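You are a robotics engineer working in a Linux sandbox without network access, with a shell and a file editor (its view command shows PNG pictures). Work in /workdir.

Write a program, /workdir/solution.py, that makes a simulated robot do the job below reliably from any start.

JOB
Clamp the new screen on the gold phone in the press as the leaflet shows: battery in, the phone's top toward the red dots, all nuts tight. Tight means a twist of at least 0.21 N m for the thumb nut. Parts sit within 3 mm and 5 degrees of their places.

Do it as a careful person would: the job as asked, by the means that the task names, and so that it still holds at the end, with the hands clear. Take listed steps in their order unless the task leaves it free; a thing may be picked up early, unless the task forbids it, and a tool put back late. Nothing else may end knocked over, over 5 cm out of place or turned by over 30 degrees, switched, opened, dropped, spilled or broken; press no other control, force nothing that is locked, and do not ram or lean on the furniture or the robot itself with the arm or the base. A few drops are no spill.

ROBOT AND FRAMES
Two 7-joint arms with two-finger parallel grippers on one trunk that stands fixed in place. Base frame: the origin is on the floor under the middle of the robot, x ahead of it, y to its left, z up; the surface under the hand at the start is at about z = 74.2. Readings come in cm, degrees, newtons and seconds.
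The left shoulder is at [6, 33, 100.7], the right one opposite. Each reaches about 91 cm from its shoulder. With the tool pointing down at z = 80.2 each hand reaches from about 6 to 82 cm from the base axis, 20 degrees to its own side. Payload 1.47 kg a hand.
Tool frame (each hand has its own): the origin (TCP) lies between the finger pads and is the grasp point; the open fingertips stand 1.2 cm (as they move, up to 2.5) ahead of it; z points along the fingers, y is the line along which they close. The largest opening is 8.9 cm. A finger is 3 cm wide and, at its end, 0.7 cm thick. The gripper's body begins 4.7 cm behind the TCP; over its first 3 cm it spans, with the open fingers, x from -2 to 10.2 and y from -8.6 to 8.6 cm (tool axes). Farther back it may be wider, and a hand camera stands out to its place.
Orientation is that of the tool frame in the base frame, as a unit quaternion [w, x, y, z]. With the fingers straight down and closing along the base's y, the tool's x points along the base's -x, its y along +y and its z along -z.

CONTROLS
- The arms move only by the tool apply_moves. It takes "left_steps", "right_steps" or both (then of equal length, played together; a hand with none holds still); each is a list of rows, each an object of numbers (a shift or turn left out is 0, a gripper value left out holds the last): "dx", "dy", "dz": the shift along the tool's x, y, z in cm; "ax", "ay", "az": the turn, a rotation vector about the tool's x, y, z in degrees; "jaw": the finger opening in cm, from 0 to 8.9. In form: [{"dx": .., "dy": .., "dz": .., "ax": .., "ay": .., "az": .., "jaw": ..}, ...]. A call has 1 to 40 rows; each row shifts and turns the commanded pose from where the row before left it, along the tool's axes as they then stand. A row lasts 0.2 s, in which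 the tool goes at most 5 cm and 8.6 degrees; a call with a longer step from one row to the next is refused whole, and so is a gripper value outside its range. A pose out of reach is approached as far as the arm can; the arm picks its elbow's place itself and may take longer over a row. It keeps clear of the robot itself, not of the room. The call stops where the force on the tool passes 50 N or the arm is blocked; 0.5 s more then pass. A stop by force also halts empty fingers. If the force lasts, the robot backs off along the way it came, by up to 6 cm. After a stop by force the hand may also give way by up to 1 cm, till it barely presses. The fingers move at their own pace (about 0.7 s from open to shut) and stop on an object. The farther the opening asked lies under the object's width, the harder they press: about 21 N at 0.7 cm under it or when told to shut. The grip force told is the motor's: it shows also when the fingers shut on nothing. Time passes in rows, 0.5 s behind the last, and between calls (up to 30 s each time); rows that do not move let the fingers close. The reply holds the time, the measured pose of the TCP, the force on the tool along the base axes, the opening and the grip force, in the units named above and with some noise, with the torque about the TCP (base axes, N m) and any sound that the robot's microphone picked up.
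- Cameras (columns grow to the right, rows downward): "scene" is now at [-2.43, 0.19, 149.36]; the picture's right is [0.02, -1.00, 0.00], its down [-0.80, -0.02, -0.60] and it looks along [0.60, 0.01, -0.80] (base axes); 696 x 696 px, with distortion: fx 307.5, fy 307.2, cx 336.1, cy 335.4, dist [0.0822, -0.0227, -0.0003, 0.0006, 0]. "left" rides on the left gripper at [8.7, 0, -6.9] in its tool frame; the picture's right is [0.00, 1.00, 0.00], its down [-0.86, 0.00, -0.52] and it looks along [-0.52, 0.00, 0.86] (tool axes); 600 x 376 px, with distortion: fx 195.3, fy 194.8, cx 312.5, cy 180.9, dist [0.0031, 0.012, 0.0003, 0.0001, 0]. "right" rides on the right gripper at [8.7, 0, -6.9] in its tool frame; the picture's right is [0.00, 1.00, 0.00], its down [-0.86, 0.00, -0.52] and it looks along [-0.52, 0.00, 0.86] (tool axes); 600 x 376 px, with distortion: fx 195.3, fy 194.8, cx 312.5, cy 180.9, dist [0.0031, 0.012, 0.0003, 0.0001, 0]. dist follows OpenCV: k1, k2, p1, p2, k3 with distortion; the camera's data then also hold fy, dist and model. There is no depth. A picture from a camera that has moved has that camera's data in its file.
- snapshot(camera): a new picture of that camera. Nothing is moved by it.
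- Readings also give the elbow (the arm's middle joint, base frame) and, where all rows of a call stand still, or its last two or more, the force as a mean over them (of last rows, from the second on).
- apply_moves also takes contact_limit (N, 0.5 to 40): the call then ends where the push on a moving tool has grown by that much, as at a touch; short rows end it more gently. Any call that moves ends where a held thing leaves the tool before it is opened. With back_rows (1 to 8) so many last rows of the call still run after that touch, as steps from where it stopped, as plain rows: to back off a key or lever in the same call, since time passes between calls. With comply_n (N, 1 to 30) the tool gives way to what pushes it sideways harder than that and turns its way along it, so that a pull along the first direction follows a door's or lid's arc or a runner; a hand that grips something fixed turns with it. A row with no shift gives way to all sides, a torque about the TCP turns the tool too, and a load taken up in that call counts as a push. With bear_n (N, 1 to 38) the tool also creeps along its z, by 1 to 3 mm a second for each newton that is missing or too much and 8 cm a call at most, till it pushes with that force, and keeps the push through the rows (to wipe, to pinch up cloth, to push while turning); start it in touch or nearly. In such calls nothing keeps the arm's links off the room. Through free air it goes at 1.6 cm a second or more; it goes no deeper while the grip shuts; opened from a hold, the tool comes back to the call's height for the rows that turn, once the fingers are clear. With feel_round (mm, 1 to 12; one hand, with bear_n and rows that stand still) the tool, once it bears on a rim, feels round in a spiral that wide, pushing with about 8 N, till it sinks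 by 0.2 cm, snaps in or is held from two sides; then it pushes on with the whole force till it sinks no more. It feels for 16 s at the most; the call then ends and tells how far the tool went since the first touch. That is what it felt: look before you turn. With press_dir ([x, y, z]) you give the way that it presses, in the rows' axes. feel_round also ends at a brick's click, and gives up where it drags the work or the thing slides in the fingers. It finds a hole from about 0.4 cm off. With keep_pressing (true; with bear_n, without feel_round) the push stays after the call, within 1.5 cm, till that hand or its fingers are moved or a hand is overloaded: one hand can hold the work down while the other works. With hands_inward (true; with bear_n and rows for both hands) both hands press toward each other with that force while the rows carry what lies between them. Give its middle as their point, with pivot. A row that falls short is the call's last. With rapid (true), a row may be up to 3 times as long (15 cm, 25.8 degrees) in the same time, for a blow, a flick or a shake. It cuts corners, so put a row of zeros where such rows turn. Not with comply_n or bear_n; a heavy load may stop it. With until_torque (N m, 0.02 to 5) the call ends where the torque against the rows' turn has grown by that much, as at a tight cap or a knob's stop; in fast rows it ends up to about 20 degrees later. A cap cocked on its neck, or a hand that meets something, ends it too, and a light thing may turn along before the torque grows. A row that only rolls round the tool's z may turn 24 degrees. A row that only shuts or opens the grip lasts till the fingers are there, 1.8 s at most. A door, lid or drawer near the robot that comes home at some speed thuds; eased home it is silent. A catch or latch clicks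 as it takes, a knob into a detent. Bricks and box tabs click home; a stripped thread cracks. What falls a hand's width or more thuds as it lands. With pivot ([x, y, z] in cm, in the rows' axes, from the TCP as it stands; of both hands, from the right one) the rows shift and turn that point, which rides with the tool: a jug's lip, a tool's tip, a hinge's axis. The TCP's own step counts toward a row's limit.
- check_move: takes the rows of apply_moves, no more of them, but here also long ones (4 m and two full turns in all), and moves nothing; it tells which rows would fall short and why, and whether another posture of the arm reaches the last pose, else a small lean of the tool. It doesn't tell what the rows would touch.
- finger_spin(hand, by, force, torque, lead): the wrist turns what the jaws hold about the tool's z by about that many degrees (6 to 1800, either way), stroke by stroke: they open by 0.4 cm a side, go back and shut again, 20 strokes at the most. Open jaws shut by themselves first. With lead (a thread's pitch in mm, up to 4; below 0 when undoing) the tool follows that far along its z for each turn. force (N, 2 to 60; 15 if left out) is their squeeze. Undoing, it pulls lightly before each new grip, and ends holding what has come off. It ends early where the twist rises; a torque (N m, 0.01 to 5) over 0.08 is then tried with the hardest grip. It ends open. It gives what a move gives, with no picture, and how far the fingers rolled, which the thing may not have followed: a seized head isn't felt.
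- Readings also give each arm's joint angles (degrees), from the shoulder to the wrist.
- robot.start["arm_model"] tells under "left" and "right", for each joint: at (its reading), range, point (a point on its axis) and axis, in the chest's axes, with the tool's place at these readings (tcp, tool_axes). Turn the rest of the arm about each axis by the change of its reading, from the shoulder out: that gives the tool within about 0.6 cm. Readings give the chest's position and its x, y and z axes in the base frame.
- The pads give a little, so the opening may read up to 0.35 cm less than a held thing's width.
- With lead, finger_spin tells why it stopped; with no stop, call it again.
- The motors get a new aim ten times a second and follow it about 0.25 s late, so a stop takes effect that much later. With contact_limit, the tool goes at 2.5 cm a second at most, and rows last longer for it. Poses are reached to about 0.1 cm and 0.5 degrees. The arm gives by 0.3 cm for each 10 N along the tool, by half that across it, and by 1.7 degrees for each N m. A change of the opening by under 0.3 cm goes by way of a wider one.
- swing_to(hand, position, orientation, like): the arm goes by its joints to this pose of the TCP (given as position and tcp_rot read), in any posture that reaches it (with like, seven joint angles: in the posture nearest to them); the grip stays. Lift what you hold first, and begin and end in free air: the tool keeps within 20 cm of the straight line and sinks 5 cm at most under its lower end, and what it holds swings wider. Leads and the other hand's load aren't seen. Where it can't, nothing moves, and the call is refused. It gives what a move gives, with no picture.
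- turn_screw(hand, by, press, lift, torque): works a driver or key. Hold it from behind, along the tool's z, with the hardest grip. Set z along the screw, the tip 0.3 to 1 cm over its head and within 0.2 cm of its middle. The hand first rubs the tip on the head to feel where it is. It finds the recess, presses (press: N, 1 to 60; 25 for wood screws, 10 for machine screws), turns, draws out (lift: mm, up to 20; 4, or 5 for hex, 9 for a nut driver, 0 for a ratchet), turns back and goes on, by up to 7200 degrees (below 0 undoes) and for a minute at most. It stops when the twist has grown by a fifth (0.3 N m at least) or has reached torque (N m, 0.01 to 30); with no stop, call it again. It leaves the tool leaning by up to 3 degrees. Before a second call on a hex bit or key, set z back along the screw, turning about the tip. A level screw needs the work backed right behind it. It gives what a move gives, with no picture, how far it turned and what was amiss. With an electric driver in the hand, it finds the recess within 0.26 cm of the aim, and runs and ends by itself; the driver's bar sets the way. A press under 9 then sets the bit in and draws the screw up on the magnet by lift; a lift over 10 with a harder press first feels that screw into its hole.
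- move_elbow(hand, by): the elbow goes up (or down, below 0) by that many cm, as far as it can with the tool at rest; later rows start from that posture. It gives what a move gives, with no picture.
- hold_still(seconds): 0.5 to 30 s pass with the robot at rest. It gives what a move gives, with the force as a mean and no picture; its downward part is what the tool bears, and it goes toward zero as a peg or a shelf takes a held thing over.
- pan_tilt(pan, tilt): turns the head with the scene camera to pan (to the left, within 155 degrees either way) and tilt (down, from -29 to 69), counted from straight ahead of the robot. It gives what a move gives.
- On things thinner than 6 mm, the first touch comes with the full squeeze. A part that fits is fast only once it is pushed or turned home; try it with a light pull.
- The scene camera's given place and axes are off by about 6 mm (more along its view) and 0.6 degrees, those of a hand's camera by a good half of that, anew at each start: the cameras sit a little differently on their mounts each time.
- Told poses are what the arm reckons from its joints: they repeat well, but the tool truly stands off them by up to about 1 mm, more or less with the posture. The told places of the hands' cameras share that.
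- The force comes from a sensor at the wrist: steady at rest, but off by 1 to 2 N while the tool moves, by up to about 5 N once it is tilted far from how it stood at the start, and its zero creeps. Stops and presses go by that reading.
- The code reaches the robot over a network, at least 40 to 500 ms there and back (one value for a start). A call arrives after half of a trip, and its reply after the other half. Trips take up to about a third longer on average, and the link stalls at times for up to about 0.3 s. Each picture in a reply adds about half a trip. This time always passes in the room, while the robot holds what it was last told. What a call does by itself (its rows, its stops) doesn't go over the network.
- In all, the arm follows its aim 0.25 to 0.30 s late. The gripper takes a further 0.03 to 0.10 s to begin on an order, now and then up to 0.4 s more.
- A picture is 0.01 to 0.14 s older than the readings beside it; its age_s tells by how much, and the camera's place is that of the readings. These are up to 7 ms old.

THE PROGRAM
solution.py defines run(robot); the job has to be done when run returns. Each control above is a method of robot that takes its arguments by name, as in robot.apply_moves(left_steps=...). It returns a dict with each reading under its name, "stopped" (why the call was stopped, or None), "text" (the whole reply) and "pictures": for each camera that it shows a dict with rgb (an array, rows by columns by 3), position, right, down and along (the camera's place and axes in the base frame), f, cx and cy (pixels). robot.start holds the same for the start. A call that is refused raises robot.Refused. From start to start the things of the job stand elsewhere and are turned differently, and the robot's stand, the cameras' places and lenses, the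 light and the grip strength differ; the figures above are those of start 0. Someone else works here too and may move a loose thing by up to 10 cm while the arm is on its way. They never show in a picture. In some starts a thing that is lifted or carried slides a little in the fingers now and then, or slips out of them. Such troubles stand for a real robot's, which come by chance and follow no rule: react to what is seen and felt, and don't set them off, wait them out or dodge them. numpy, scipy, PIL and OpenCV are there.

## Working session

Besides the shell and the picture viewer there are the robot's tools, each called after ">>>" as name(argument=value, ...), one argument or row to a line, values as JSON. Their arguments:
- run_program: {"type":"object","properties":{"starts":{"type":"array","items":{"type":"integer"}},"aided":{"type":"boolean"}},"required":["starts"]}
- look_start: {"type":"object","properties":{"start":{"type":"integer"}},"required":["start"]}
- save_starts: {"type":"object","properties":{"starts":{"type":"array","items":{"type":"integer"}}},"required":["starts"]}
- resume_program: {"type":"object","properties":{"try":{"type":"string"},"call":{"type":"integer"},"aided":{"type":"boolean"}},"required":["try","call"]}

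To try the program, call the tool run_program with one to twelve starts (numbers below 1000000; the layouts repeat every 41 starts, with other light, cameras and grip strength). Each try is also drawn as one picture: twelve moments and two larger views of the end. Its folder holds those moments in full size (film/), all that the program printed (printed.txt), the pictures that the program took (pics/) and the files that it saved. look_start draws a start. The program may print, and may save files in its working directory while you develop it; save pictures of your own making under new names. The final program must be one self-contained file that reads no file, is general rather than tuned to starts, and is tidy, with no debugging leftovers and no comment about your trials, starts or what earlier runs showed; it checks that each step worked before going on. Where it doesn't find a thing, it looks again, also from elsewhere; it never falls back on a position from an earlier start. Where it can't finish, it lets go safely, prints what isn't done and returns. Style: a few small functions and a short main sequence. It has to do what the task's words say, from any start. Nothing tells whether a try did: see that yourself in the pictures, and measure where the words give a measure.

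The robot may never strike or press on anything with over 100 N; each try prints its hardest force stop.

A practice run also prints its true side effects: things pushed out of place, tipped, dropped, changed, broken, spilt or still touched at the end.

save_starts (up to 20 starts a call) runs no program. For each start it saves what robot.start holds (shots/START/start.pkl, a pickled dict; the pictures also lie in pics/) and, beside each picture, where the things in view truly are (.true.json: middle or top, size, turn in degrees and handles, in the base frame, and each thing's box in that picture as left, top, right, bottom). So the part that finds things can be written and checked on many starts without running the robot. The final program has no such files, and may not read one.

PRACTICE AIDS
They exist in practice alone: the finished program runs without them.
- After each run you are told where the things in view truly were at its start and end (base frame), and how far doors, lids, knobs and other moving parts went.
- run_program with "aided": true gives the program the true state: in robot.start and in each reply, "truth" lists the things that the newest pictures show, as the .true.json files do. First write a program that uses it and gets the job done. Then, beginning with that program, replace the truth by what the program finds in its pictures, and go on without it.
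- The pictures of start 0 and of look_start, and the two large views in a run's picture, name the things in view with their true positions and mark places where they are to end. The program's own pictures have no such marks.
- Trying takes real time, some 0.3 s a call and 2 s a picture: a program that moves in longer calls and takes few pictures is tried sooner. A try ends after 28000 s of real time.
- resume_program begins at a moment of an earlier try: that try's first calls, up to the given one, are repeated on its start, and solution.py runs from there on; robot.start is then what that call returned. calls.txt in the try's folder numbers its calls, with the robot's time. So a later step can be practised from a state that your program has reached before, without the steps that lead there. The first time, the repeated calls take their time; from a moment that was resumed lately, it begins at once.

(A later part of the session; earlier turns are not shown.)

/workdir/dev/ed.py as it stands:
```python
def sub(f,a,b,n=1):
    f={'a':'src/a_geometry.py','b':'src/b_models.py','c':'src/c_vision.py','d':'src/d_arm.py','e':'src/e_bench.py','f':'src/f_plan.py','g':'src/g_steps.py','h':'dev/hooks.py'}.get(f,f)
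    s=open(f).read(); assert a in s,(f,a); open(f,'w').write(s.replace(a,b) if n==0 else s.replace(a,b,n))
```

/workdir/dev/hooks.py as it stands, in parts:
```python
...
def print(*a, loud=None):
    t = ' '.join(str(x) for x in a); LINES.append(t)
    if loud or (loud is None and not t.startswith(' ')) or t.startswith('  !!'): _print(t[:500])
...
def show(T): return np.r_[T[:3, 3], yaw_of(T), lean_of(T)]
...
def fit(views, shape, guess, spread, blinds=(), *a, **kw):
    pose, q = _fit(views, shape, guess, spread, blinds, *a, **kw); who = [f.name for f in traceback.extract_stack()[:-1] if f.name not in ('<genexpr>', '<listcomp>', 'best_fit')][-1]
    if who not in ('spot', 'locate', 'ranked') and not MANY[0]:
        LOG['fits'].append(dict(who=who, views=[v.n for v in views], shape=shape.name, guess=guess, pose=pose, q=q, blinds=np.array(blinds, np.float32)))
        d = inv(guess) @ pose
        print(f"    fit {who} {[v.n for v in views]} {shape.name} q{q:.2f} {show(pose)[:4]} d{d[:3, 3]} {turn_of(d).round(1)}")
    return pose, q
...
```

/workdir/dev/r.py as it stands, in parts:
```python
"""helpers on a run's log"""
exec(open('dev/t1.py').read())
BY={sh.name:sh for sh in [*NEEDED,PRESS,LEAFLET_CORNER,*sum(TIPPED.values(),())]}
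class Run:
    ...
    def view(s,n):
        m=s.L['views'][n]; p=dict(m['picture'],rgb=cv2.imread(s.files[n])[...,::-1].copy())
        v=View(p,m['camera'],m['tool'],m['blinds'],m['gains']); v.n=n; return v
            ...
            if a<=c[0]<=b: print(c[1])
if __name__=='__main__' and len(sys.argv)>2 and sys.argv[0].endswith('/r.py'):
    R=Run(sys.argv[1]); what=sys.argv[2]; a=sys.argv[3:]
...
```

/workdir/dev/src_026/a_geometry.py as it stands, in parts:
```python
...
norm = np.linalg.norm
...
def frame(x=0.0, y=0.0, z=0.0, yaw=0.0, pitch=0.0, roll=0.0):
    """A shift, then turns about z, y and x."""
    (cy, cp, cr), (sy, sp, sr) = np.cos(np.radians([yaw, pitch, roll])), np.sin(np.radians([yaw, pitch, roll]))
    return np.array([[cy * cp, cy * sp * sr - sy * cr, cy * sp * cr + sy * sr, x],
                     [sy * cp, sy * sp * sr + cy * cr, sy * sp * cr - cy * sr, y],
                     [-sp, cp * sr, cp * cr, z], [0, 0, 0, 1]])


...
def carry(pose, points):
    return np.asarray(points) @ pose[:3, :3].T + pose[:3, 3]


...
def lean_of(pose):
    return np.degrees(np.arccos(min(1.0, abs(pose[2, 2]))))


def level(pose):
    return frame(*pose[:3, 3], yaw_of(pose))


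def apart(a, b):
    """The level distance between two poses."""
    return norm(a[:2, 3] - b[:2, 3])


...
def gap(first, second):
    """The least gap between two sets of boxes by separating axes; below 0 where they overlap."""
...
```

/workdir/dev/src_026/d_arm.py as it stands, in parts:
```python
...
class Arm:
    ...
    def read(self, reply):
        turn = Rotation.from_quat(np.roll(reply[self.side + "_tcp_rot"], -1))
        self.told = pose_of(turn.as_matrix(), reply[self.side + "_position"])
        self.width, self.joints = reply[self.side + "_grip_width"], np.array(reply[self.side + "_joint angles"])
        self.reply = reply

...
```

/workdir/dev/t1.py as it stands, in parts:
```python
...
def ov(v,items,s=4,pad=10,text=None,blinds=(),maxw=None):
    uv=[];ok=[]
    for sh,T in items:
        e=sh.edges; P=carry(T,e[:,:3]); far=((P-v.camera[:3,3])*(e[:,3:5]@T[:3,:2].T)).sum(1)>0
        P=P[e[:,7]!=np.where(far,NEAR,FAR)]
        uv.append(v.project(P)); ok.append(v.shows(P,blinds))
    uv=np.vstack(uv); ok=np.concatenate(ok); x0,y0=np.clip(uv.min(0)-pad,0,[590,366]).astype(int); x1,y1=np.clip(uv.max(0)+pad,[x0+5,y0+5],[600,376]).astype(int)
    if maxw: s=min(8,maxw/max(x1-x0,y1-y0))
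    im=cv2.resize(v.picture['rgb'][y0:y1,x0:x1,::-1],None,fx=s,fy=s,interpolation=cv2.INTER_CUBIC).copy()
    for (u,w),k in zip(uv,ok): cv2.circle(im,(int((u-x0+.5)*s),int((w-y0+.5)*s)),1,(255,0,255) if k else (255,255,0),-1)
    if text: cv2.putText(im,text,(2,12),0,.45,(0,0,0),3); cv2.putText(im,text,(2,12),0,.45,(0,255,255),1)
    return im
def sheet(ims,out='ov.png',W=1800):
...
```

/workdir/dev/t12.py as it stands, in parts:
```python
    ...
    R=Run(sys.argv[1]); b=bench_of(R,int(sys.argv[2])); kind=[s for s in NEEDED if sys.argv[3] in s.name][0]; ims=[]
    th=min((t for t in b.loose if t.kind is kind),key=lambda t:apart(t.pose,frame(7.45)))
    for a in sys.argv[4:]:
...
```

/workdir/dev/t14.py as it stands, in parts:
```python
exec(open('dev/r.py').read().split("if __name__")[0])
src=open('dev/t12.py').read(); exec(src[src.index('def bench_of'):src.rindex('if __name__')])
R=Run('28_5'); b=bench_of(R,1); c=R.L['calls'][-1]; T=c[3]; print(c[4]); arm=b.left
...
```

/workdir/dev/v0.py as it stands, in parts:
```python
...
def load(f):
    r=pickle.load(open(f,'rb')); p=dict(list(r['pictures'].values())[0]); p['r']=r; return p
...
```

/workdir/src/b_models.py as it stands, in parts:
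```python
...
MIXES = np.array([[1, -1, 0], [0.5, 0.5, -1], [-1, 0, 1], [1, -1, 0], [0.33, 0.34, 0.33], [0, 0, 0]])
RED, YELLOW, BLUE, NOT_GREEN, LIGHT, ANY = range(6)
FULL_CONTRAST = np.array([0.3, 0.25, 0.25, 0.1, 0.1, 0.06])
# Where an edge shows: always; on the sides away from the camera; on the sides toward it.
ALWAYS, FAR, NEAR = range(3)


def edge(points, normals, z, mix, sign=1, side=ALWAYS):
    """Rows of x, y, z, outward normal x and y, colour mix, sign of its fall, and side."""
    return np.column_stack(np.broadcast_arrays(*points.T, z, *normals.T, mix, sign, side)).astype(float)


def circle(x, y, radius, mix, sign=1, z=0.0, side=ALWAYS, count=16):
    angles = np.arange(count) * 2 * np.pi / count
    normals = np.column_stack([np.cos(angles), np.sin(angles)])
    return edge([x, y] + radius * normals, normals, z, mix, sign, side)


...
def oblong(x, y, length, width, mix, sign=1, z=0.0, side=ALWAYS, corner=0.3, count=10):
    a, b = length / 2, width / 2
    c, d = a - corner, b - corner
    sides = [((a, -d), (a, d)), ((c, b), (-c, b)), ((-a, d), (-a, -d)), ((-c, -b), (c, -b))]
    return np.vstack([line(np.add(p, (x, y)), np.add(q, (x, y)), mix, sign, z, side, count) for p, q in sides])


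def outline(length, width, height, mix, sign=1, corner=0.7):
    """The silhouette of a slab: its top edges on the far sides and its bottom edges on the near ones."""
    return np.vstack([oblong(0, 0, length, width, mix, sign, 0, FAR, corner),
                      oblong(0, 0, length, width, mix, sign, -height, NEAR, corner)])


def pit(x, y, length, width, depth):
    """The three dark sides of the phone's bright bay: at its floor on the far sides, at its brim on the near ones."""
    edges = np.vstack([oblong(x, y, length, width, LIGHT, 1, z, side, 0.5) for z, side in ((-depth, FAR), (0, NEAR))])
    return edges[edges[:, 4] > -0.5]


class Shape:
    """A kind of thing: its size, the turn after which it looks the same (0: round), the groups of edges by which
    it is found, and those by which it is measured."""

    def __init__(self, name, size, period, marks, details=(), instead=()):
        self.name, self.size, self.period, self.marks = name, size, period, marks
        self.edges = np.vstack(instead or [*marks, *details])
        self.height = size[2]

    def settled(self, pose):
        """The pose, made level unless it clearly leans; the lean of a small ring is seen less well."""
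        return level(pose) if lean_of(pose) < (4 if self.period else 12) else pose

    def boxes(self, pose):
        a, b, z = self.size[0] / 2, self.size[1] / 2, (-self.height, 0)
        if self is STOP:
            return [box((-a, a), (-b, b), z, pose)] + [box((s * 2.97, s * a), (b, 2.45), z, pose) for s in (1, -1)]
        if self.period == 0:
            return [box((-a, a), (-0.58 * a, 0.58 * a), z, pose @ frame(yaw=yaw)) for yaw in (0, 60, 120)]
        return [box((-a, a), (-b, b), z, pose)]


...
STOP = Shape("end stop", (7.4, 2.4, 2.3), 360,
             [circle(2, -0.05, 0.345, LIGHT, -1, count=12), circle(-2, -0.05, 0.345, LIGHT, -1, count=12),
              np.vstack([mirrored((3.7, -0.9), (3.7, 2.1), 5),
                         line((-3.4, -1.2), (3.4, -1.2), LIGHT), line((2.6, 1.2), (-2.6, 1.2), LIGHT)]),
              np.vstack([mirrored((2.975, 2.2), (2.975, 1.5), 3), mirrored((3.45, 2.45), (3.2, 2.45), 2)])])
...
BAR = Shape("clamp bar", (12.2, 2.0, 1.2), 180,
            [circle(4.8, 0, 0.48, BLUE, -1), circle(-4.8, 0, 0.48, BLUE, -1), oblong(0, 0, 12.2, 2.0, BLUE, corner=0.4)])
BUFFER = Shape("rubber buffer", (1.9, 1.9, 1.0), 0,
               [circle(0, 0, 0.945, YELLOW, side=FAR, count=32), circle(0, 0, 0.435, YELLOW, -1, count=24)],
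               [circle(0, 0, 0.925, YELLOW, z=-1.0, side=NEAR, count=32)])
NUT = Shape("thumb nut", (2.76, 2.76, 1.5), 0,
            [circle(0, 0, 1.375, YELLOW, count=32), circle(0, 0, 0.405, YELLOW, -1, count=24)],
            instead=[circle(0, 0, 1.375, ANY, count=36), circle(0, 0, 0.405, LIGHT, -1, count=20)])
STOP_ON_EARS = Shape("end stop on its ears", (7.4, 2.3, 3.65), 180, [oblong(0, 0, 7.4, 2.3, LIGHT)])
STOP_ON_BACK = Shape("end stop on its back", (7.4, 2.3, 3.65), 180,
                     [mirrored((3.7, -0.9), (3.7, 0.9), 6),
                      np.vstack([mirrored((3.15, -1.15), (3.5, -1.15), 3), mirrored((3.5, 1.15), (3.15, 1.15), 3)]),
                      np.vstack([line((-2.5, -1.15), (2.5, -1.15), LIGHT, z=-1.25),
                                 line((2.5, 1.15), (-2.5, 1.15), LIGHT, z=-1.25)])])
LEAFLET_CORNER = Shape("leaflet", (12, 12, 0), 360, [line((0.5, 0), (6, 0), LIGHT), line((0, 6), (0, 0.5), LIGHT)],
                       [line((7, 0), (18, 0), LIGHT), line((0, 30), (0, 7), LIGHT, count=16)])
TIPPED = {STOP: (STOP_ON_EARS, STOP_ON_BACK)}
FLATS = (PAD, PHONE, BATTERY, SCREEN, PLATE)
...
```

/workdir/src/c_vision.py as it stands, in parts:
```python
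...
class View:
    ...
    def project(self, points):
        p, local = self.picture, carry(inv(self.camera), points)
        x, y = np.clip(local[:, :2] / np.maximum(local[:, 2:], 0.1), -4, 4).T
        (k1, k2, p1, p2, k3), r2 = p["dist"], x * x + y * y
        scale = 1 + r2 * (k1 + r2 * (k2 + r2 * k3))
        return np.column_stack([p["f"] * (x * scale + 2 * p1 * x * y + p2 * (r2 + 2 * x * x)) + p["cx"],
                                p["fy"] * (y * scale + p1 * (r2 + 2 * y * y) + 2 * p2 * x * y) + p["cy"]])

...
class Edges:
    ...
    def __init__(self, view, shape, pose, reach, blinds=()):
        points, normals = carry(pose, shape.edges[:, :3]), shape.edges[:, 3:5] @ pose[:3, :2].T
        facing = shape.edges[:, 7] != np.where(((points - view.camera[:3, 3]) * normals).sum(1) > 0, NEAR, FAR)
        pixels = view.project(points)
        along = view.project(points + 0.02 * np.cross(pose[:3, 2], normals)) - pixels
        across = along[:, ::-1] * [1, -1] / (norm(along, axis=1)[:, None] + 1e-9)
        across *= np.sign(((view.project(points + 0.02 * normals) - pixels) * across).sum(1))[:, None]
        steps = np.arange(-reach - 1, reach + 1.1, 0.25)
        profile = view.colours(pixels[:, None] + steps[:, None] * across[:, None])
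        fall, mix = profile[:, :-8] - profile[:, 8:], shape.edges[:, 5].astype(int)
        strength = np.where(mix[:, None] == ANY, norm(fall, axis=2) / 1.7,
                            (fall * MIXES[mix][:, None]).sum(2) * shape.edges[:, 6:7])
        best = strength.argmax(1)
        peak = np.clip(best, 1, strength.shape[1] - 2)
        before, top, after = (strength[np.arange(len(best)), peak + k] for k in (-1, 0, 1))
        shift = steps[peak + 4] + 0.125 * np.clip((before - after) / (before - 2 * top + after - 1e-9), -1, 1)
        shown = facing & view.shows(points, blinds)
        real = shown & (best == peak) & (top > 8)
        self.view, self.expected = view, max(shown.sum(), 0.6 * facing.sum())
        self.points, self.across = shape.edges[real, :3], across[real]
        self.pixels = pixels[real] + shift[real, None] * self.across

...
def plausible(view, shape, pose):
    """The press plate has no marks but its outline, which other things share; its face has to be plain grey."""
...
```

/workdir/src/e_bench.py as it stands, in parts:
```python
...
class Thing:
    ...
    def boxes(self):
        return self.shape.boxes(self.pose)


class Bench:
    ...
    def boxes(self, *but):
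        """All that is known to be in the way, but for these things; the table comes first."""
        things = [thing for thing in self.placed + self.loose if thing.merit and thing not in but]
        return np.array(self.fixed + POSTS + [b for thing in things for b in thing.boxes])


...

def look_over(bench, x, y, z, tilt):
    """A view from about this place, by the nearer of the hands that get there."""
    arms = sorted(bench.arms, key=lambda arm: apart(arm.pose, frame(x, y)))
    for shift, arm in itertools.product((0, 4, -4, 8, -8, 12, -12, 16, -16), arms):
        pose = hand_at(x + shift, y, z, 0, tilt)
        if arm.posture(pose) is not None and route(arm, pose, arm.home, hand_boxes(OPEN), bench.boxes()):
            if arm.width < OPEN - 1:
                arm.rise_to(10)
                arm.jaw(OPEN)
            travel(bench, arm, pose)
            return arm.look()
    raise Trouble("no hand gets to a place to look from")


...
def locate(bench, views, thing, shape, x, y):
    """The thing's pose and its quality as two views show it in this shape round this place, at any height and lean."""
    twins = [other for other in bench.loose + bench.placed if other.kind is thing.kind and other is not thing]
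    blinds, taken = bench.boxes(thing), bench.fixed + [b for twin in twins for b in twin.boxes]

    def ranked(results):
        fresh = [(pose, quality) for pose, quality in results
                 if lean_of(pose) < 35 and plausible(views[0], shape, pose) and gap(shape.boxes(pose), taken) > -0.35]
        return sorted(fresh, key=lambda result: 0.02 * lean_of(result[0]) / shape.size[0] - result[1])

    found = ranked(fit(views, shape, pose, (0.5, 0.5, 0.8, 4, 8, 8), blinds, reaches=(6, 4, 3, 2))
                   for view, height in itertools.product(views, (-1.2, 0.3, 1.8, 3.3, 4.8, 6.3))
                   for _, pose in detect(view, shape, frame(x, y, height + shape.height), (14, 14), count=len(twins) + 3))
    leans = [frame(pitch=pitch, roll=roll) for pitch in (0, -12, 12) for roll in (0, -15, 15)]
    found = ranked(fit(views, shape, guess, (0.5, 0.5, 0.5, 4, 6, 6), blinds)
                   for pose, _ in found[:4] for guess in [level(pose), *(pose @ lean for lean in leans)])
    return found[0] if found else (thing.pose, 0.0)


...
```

View /workdir/runs/030_start42/film.png

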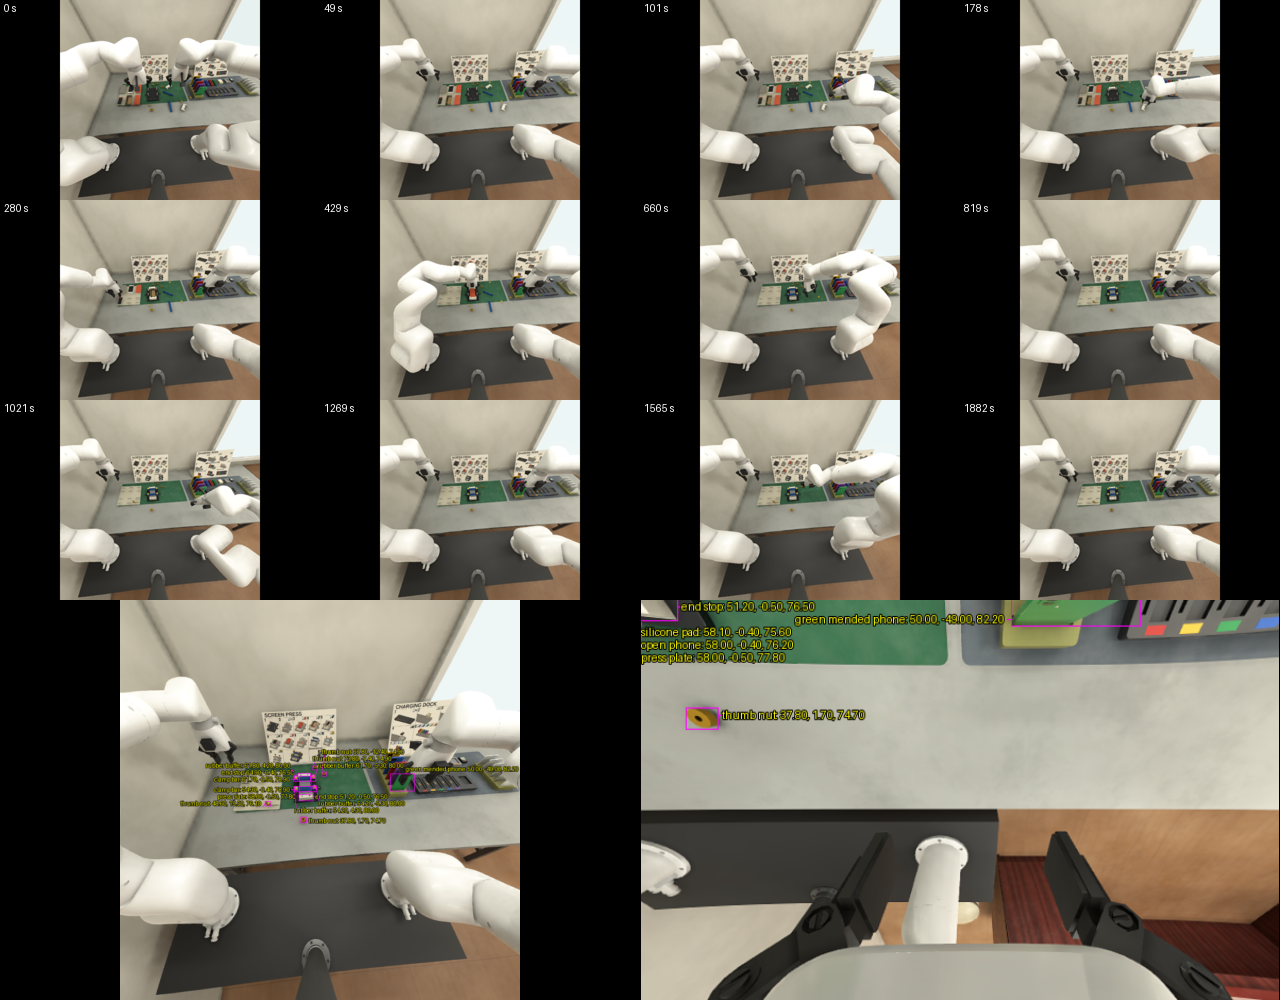

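```bash
cd /workdir && python - <<'E'
exec(open('dev/r.py').read().split("if __name__")[0])
R=Run('30_42'); ims=[]
for n,m in R.L['views'].items():
    if 470<n<562 and m['who']=='look_over' and apart(m['tool'],frame(-9.4,20))<21:
        v=R.view(n); u=v.project(np.array([[-9.4,20,0.7]]))[0].astype(int); print(n,show(m['tool']),u)
        if 30<u[0]<570 and 30<u[1]<346:
            im=cv2.resize(v.picture['rgb'][u[1]-30:u[1]+30,u[0]-30:u[0]+30,::-1],None,fx=5,fy=5,interpolation=cv2.INTER_CUBIC); cv2.putText(im,str(n),(2,14),0,.5,(255,0,255)); ims.append(im)
sheet(ims)
E
```

```text
510 [-4.    4.97 14.91  0.29 19.92] [194 229]
512 [-4.01 15.04 14.93  0.19 20.04] [273 230]
525 [-26.01  14.97  15.08   0.26  20.17] [265  47]
543 [-4.02 24.95 15.02 -0.01 20.04] [349 230]
546 [-4.   34.95 15.02 -0.01 19.92] [426 230]
551 [-25.99  25.01  15.01   0.16  19.92] [354  46]
```

View /workdir/ov.png

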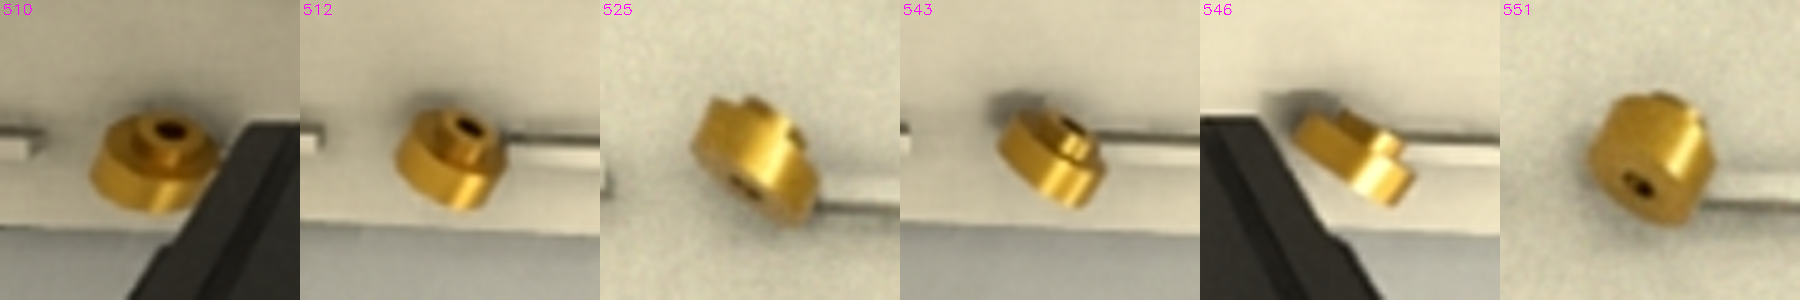

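```bash
cd /workdir && for d in runs/030*; do awk -v d=$(basename $d | cut -c10-) '/== step/{s=$3" "$4" "$5} /plan /{pl=$0} /STOP.*(left the)/{print d, s, "|", $0; sub(/.*\] (left|right)/,"",pl)}' $d/log.txt; done | sed -e 's/F\[.*STOP//' -e 's/(.*//' -e 's/  */ /g' | cut -c1-130; python - <<'E'
exec(open('dev/r.py').read().split("if __name__")[0])
ims=[]
def crop(R,n,P,w=30,s=5):
    v=R.view(n); u=v.project(np.array([P],float))[0].astype(int)
    if w<u[0]<600-w and w<u[1]<376-w:
        im=cv2.resize(v.picture['rgb'][u[1]-w:u[1]+w,u[0]-w:u[0]+w,::-1],None,fx=s,fy=s,interpolation=cv2.INTER_CUBIC); cv2.putText(im,str(n),(2,14),0,.5,(255,0,255)); ims.append(im)
R=Run('30_49')
for n,m in R.L['views'].items():
    if 550<n<600 and apart(m['tool'],frame(0,-14.5))<9 and n<566: crop(R,n,(0.03,-14.55,-.3))
    if 640<n<652 and m['who']=='look_over': crop(R,n,(3.8,-4.8,6))
for r,P in (('30_46',(1.6,-31.2,0)),('30_54',(23.9,-32.2,0))):
    R=Run(r); k=0
    for n,m in R.L['views'].items():
        if n>300 and m['who']=='look_over' and apart(m['tool'],frame(*P))<14 and k<3: crop(R,n,P,75,2); k+=1
sheet(ims)
E
```

```text
42 4 battery call | #184 t297 l align/move/follow [-0.41 -0.97 4.16 -0.38 0.32] w2.52 g0.1 row 1 
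42 13 rubber buffer | #423 t658 r put_down/travel/follow [ -9.88 -17.65 3.99 28.93 20.04] w1.12 g0.1 row 12 
42 14 thumb nut | #464 t727 l swing_totravel/straighten/swing [-2.04 33. 26.13 -0.03 0.23] w1.88 g0.0 stopped 
46 9 clamp bar | #285 t527 r insert/travel/follow [ -4.09 -24.2 5.25 46.06 0.32] w1.19 g0.0 row 10 
47 0 end stop | #92 t182 r put_down/travel/follow [-17.49 -19.24 4.17 75.69 0.36] w1.52 g0.1 row 11 
47 9 clamp bar | #345 t568 r insert/travel/follow [-30.17 -14.32 3.26 70.44 0.11] w1.16 g0.0 row 1 
47 17 thumb nut | #623 t1458 l insert/travel/follow [-11.64 -6.32 6.46 26.05 0.41] w1.88 g0.1 row 9 
49 7 press plate | #249 t417 l insert/travel/follow [-0.38 29. 9.46 19.91 0.26] w4.99 g0.0 row 8 
49 14 thumb nut | #447 t754 l insert/travel/follow [-19.36 -14.5 6.11 -16.67 0.46] w1.99 g0.1 row 7 
49 16 thumb nut | #552 t1213 r insert/travel/follow [ 6.18 -11.04 11.06 49.49 0.11] w1.95 g0.1 row 10 
54 9 clamp bar | #296 t544 r insert/travel/follow [ 16.3 -29.81 11.11 1.03 16.44] w1.15 g0.0 row 9 
57 7 press plate | #247 t402 l insert/travel/follow [ 11.74 31.76 4.08 -13.89 0.34] w4.97 g0.0 row 1 
57 14 thumb nut | #429 t720 l insert/travel/follow [-11.34 -2.5 7.48 48.96 0.16] w1.92 g0.0 row 16 
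59 4 battery call | #181 t336 l insert/travel/follow [-0.5 -0.93 9.51 -0.03 0.36] w2.52 g0.0 row 17 
```

View /workdir/ov.png

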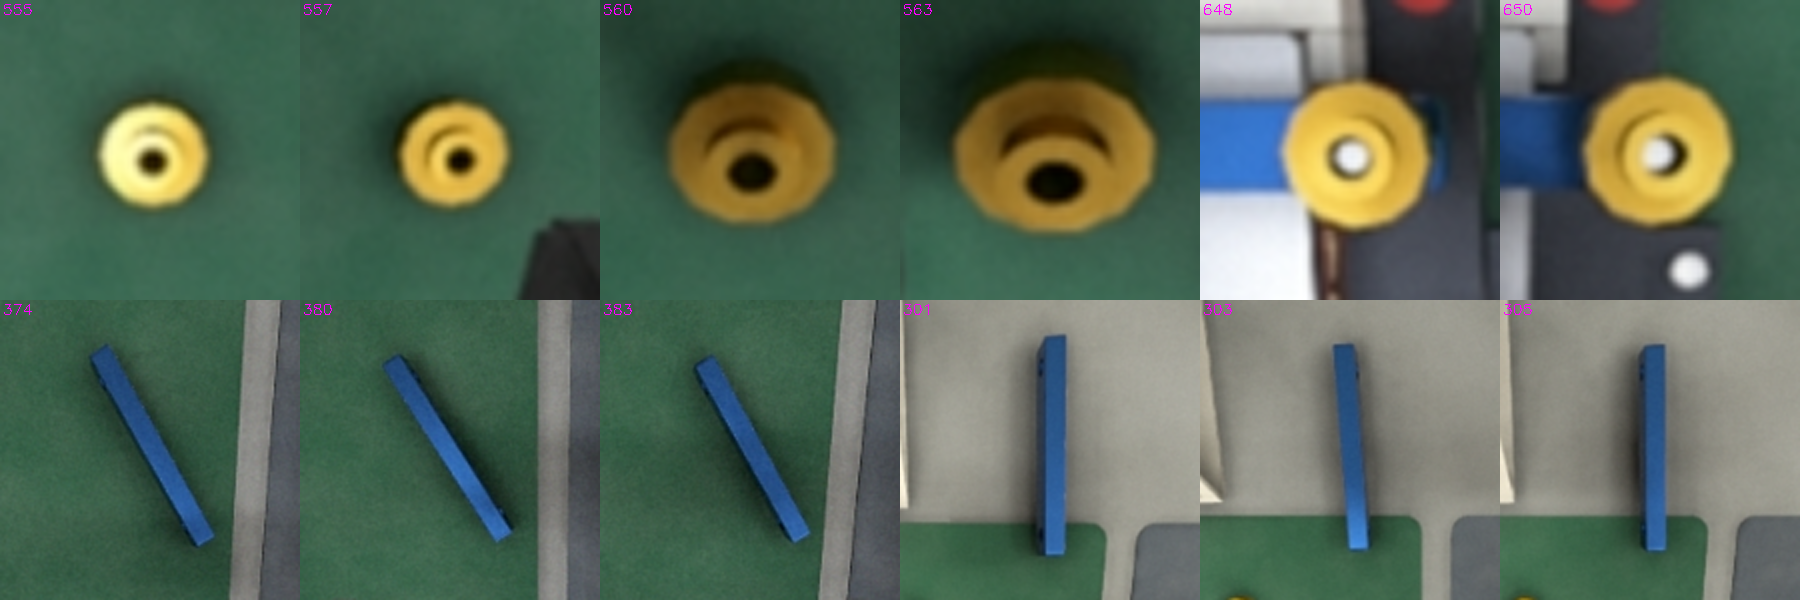

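```bash
cd /workdir && cp -r src dev/src_030 && cat > /tmp/e5.py <<'E'
exec(open('dev/ed.py').read())
# ---- models
sub('b','''# Where an edge shows: always; on the sides away from the camera; on the sides toward it.
ALWAYS, FAR, NEAR = range(3)
''','''# An edge lies on the top face; on its rim, which stands out on the sides far from the camera; on the bottom's rim,
# which does so on the near sides; or on the bottom face. It shows by whether the top, and the side beside it, are in view.
FACE, FAR, NEAR, UNDER = range(4)
SHOWS = np.array([[[0, 0], [1, 1]], [[0, 1], [1, 0]], [[1, 0], [0, 1]], [[1, 1], [0, 0]]], bool)
UPWARD = np.array([0, 1, -1, 0])
''')
sub('b','side=ALWAYS','side=FACE',0)
sub('b','''def pit(x,''','''def rims(radius, height):
    """The silhouette of a yellow cylinder, from whichever side it is seen."""
    return np.vstack([circle(0, 0, radius, YELLOW, z=z, side=side, count=28) for z, side in ((0, FAR), (-height, NEAR))])


def blob(length, width, z):
    """A yellow patch of about this size: its long normals make it compare colours well inside and well outside."""
    return circle(0, 0, 0.5, YELLOW, z=z) * (length, width, 1, 3, 3, 1, 1, 1)


def pit(x,''')
sub('b','''    """A kind of thing: its size, the turn after which it looks the same (0: round), the groups of edges by which
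    it is found, and those by which it is measured."""

    def __init__(self, name, size, period, marks, details=(), instead=()):
        self.name, self.size, self.period, self.marks = name, size, period, marks
        self.edges = np.vstack(instead or [*marks, *details])
        self.height = size[2]

    def settled(self, pose):
        """The pose, made level unless it clearly leans; the lean of a small ring is seen less well."""
        return level(pose) if lean_of(pose) < (4 if self.period else 12) else pose
''','''    """A kind of thing, or a way in which it lies: its size, the turn after which it looks the same (0: round),
    the groups of edges by which it is found, and those by which it is measured, given in the frame axes.
    A thing that has tipped over is set right by one of the rolls about its x."""

    def __init__(self, name, size, period, marks, details=(), instead=(), axes=np.eye(4), rolls=()):
        self.name, self.size, self.height, self.period, self.marks, self.rolls = name, size, size[2], period, marks, rolls
        edges = np.vstack(instead or [*marks, *details])
        self.points, self.normals, self.up = carry(axes, edges[:, :3]), edges[:, 3:5] @ axes[:3, :2].T, axes[:3, 2]
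        self.mixes, self.signs, self.sides = edges[:, 5:].astype(int).T

    def settled(self, pose):
        """The pose, made level unless it clearly leans; the lean of a small ring is seen less well."""
        return level(pose) if lean_of(pose) < (4 if self.size[0] > 3 else 12) else pose
''')
sub('b','''STOP_ON_EARS = Shape("end stop on its ears", (7.4, 2.3, 3.65), 180, [oblong(0, 0, 7.4, 2.3, LIGHT)])
''','''STOP_ON_EARS = Shape("end stop on its ears", (7.4, 2.3, 3.65), 180, [oblong(0, 0, 7.4, 2.3, LIGHT)], rolls=(55, -55))
''')
sub('b','''LIGHT, z=-1.25)])])
''','''LIGHT, z=-1.25)])], rolls=(55, -55))
BAR_ON_SIDE = Shape("clamp bar on its side", (12.2, 1.2, 2.0), 180, [outline(12.2, 1.2, 2.0, BLUE, corner=0.3)],
                    rolls=(45, -45))
BUFFER_ON_RIM = Shape("rubber buffer on its rim", (1.9, 1.0, 1.9), 180, [blob(1.9, 1.4, -0.95)],
                      instead=[rims(0.945, 1.0)], axes=frame(0, -0.5, -0.95, roll=90), rolls=(45, -45))
NUT_ON_RIM = Shape("thumb nut on its rim", (2.76, 2.0, 2.76), 360, [blob(2.76, 2.0, -1.38)],
                   instead=[rims(1.375, 1.0), circle(0, 0, 0.7, YELLOW, z=-1.5, side=NEAR, count=12),
                            circle(0, 0, 0.405, LIGHT, -1, count=8), circle(0, 0, 0.405, LIGHT, -1, -1.5, UNDER, 8)],
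                   axes=frame(0, -0.5, -1.38, roll=90), rolls=(-80,))
NUT_HUB_UP = Shape("thumb nut with its hub up", NUT.size, 0, [circle(0, 0, 1.375, YELLOW, z=-0.5, count=32)],
                   instead=[circle(0, 0, 1.375, ANY, z=-0.5, count=28), circle(0, 0, 0.405, LIGHT, -1, count=20),
                            circle(0, 0, 0.7, ANY, side=FAR, count=16)], rolls=(90, -90))
''')
sub('b','''TIPPED = {STOP: (STOP_ON_EARS, STOP_ON_BACK)}''','''TIPPED = {STOP: (STOP_ON_EARS, STOP_ON_BACK), BAR: (BAR_ON_SIDE,), BUFFER: (BUFFER_ON_RIM,), NUT: (NUT_ON_RIM, NUT_HUB_UP)}''')
# ---- edges
sub('c','''        points, normals = carry(pose, shape.edges[:, :3]), shape.edges[:, 3:5] @ pose[:3, :2].T
        facing = shape.edges[:, 7] != np.where(((points - view.camera[:3, 3]) * normals).sum(1) > 0, NEAR, FAR)
        pixels = view.project(points)
        along = view.project(points + 0.02 * np.cross(pose[:3, 2], normals)) - pixels
        across = along[:, ::-1] * [1, -1] / (norm(along, axis=1)[:, None] + 1e-9)
        across *= np.sign(((view.project(points + 0.02 * normals) - pixels) * across).sum(1))[:, None]
''','''        points, normals, up = carry(pose, shape.points), shape.normals @ pose[:3, :3].T, pose[:3, :3] @ shape.up
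        to_eye, pixels = view.camera[:3, 3] - points, view.project(points)
        facing = SHOWS[shape.sides, 1 * (to_eye @ up > 0), 1 * ((to_eye * normals).sum(1) > 0)]
        along, outward = (view.project(points + 0.02 * way) - pixels
                          for way in (np.cross(up, normals), normals + UPWARD[shape.sides, None] * up))
        across = along[:, ::-1] * [1, -1] / (norm(along, axis=1)[:, None] + 1e-9)
        across *= np.sign((outward * across).sum(1))[:, None]
''')
sub('c','''        fall, mix = profile[:, :-8] - profile[:, 8:], shape.edges[:, 5].astype(int)
        strength = np.where(mix[:, None] == ANY, norm(fall, axis=2) / 1.7,
                            (fall * MIXES[mix][:, None]).sum(2) * shape.edges[:, 6:7])
''','''        fall = profile[:, :-8] - profile[:, 8:]
        strength = np.where(shape.mixes[:, None] == ANY, norm(fall, axis=2) / 1.7,
                            (fall * MIXES[shape.mixes, None]).sum(2) * shape.signs[:, None])
''')
sub('c','shape.edges[real, :3], across[real]','shape.points[real], across[real]')
sub('dev/t1.py','''        e=sh.edges; P=carry(T,e[:,:3]); far=((P-v.camera[:3,3])*(e[:,3:5]@T[:3,:2].T)).sum(1)>0
        P=P[e[:,7]!=np.where(far,NEAR,FAR)]
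''','''        P=carry(T,sh.points); te=v.camera[:3,3]-P
        P=P[SHOWS[sh.sides,1*(te@(T[:3,:3]@sh.up)>0),1*((te*(sh.normals@T[:3,:3].T)).sum(1)>0)]]
''')
# ---- locate
sub('e','''                 if lean_of(pose) < 35 and plausible(views[0], shape, pose) and gap(shape.boxes(pose), taken) > -0.35]
''','''                 if lean_of(pose) < 42 and plausible(views[0], shape, pose) and gap(shape.boxes(pose), taken) > -0.35]
''')
sub('e','''    leans = [frame(pitch=pitch, roll=roll) for pitch in (0, -12, 12) for roll in (0, -15, 15)]
    found = ranked(fit(views, shape, guess, (0.5, 0.5, 0.5, 4, 6, 6), blinds)
                   for pose, _ in found[:4] for guess in [level(pose), *(pose @ lean for lean in leans)])
''','''    turns = [frame(pitch=pitch, roll=roll) for pitch in (0, -12, 12) for roll in (0, -15, 15)]
    if shape in (BUFFER_ON_RIM, NUT_ON_RIM):
        turns = [frame(yaw=yaw) for yaw in range(0, shape.period, 30)]
    found = ranked(fit(views, shape, guess, (0.5, 0.5, 0.5, 4, 6, 6), blinds)
                   for pose, _ in found[:4] for guess in [level(pose), *(pose @ turn for turn in turns)])
''')
sub('dev/t12.py',"th=min((t for t in b.loose if t.kind is kind),key=lambda t:apart(t.pose,frame(7.45)))","th=min((t for t in b.loose if t.kind is kind),key=lambda t:apart(t.pose,frame(*eval(os.environ.get('NEAR','7.45,0')))))")
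E
python /tmp/e5.py; grep -n ALWAYS src/*.py; grep -h -A1 "== step 16" runs/030_start49/log.txt | cut -c1-100;  grep -h -A1 "== step 9" runs/030_start{46,54}/log.txt | cut -c1-100; python - <<'E'
import pickle
for r,lo in (('49',550),('46',285),('54',296),('42',470)):
    L=pickle.load(open(f'/workdir/runs/030_start{r}/log.pkl','rb')); print(r,[n for n,m in L['views'].items() if m['who']=='look_over' and n>lo][:26])
E
```

```text
 == step 16 thumb nut call 539 t 985/1194 real 1750
  plan thumb nut [  7.06 -13.93   0.23  -0.  ] right yaw 15 tilt 0 open 4.359999999999999 -> [  3.8 
 == step 9 clamp bar call 272 t 464/504 real 612
  plan clamp bar [  8.63 -30.85  -0.08  34.35] right yaw 0 tilt 0 open 3.6 -> [-3.8  0.   4.1 90. ] 
--
 == step 9 clamp bar call 283 t 468/520 real 634
  plan clamp bar [ 27.45 -29.89  -0.27   0.65] right yaw 0 tilt 16 open 2.7 -> [-3.8  0.   4.1 90. ]
49 [555, 557, 581, 583, 590, 593, 648, 650, 684, 686, 716, 718, 749, 751]
46 [289, 292, 294, 296, 298, 300, 304, 307, 310, 313, 316, 318, 320, 322, 324, 330, 333, 342, 348, 350, 352, 354, 360, 362, 368, 370]
54 [299, 301, 303, 305, 307, 309, 311, 313, 315, 318, 322, 325, 330, 332, 338, 341, 343, 349, 358, 360, 366, 368, 370, 372, 377, 387]
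42 [481, 484, 486, 488, 490, 493, 498, 500, 502, 505, 510, 512, 522, 525, 527, 529, 531, 533, 536, 541, 543, 546, 551, 554, 558, 560]
```

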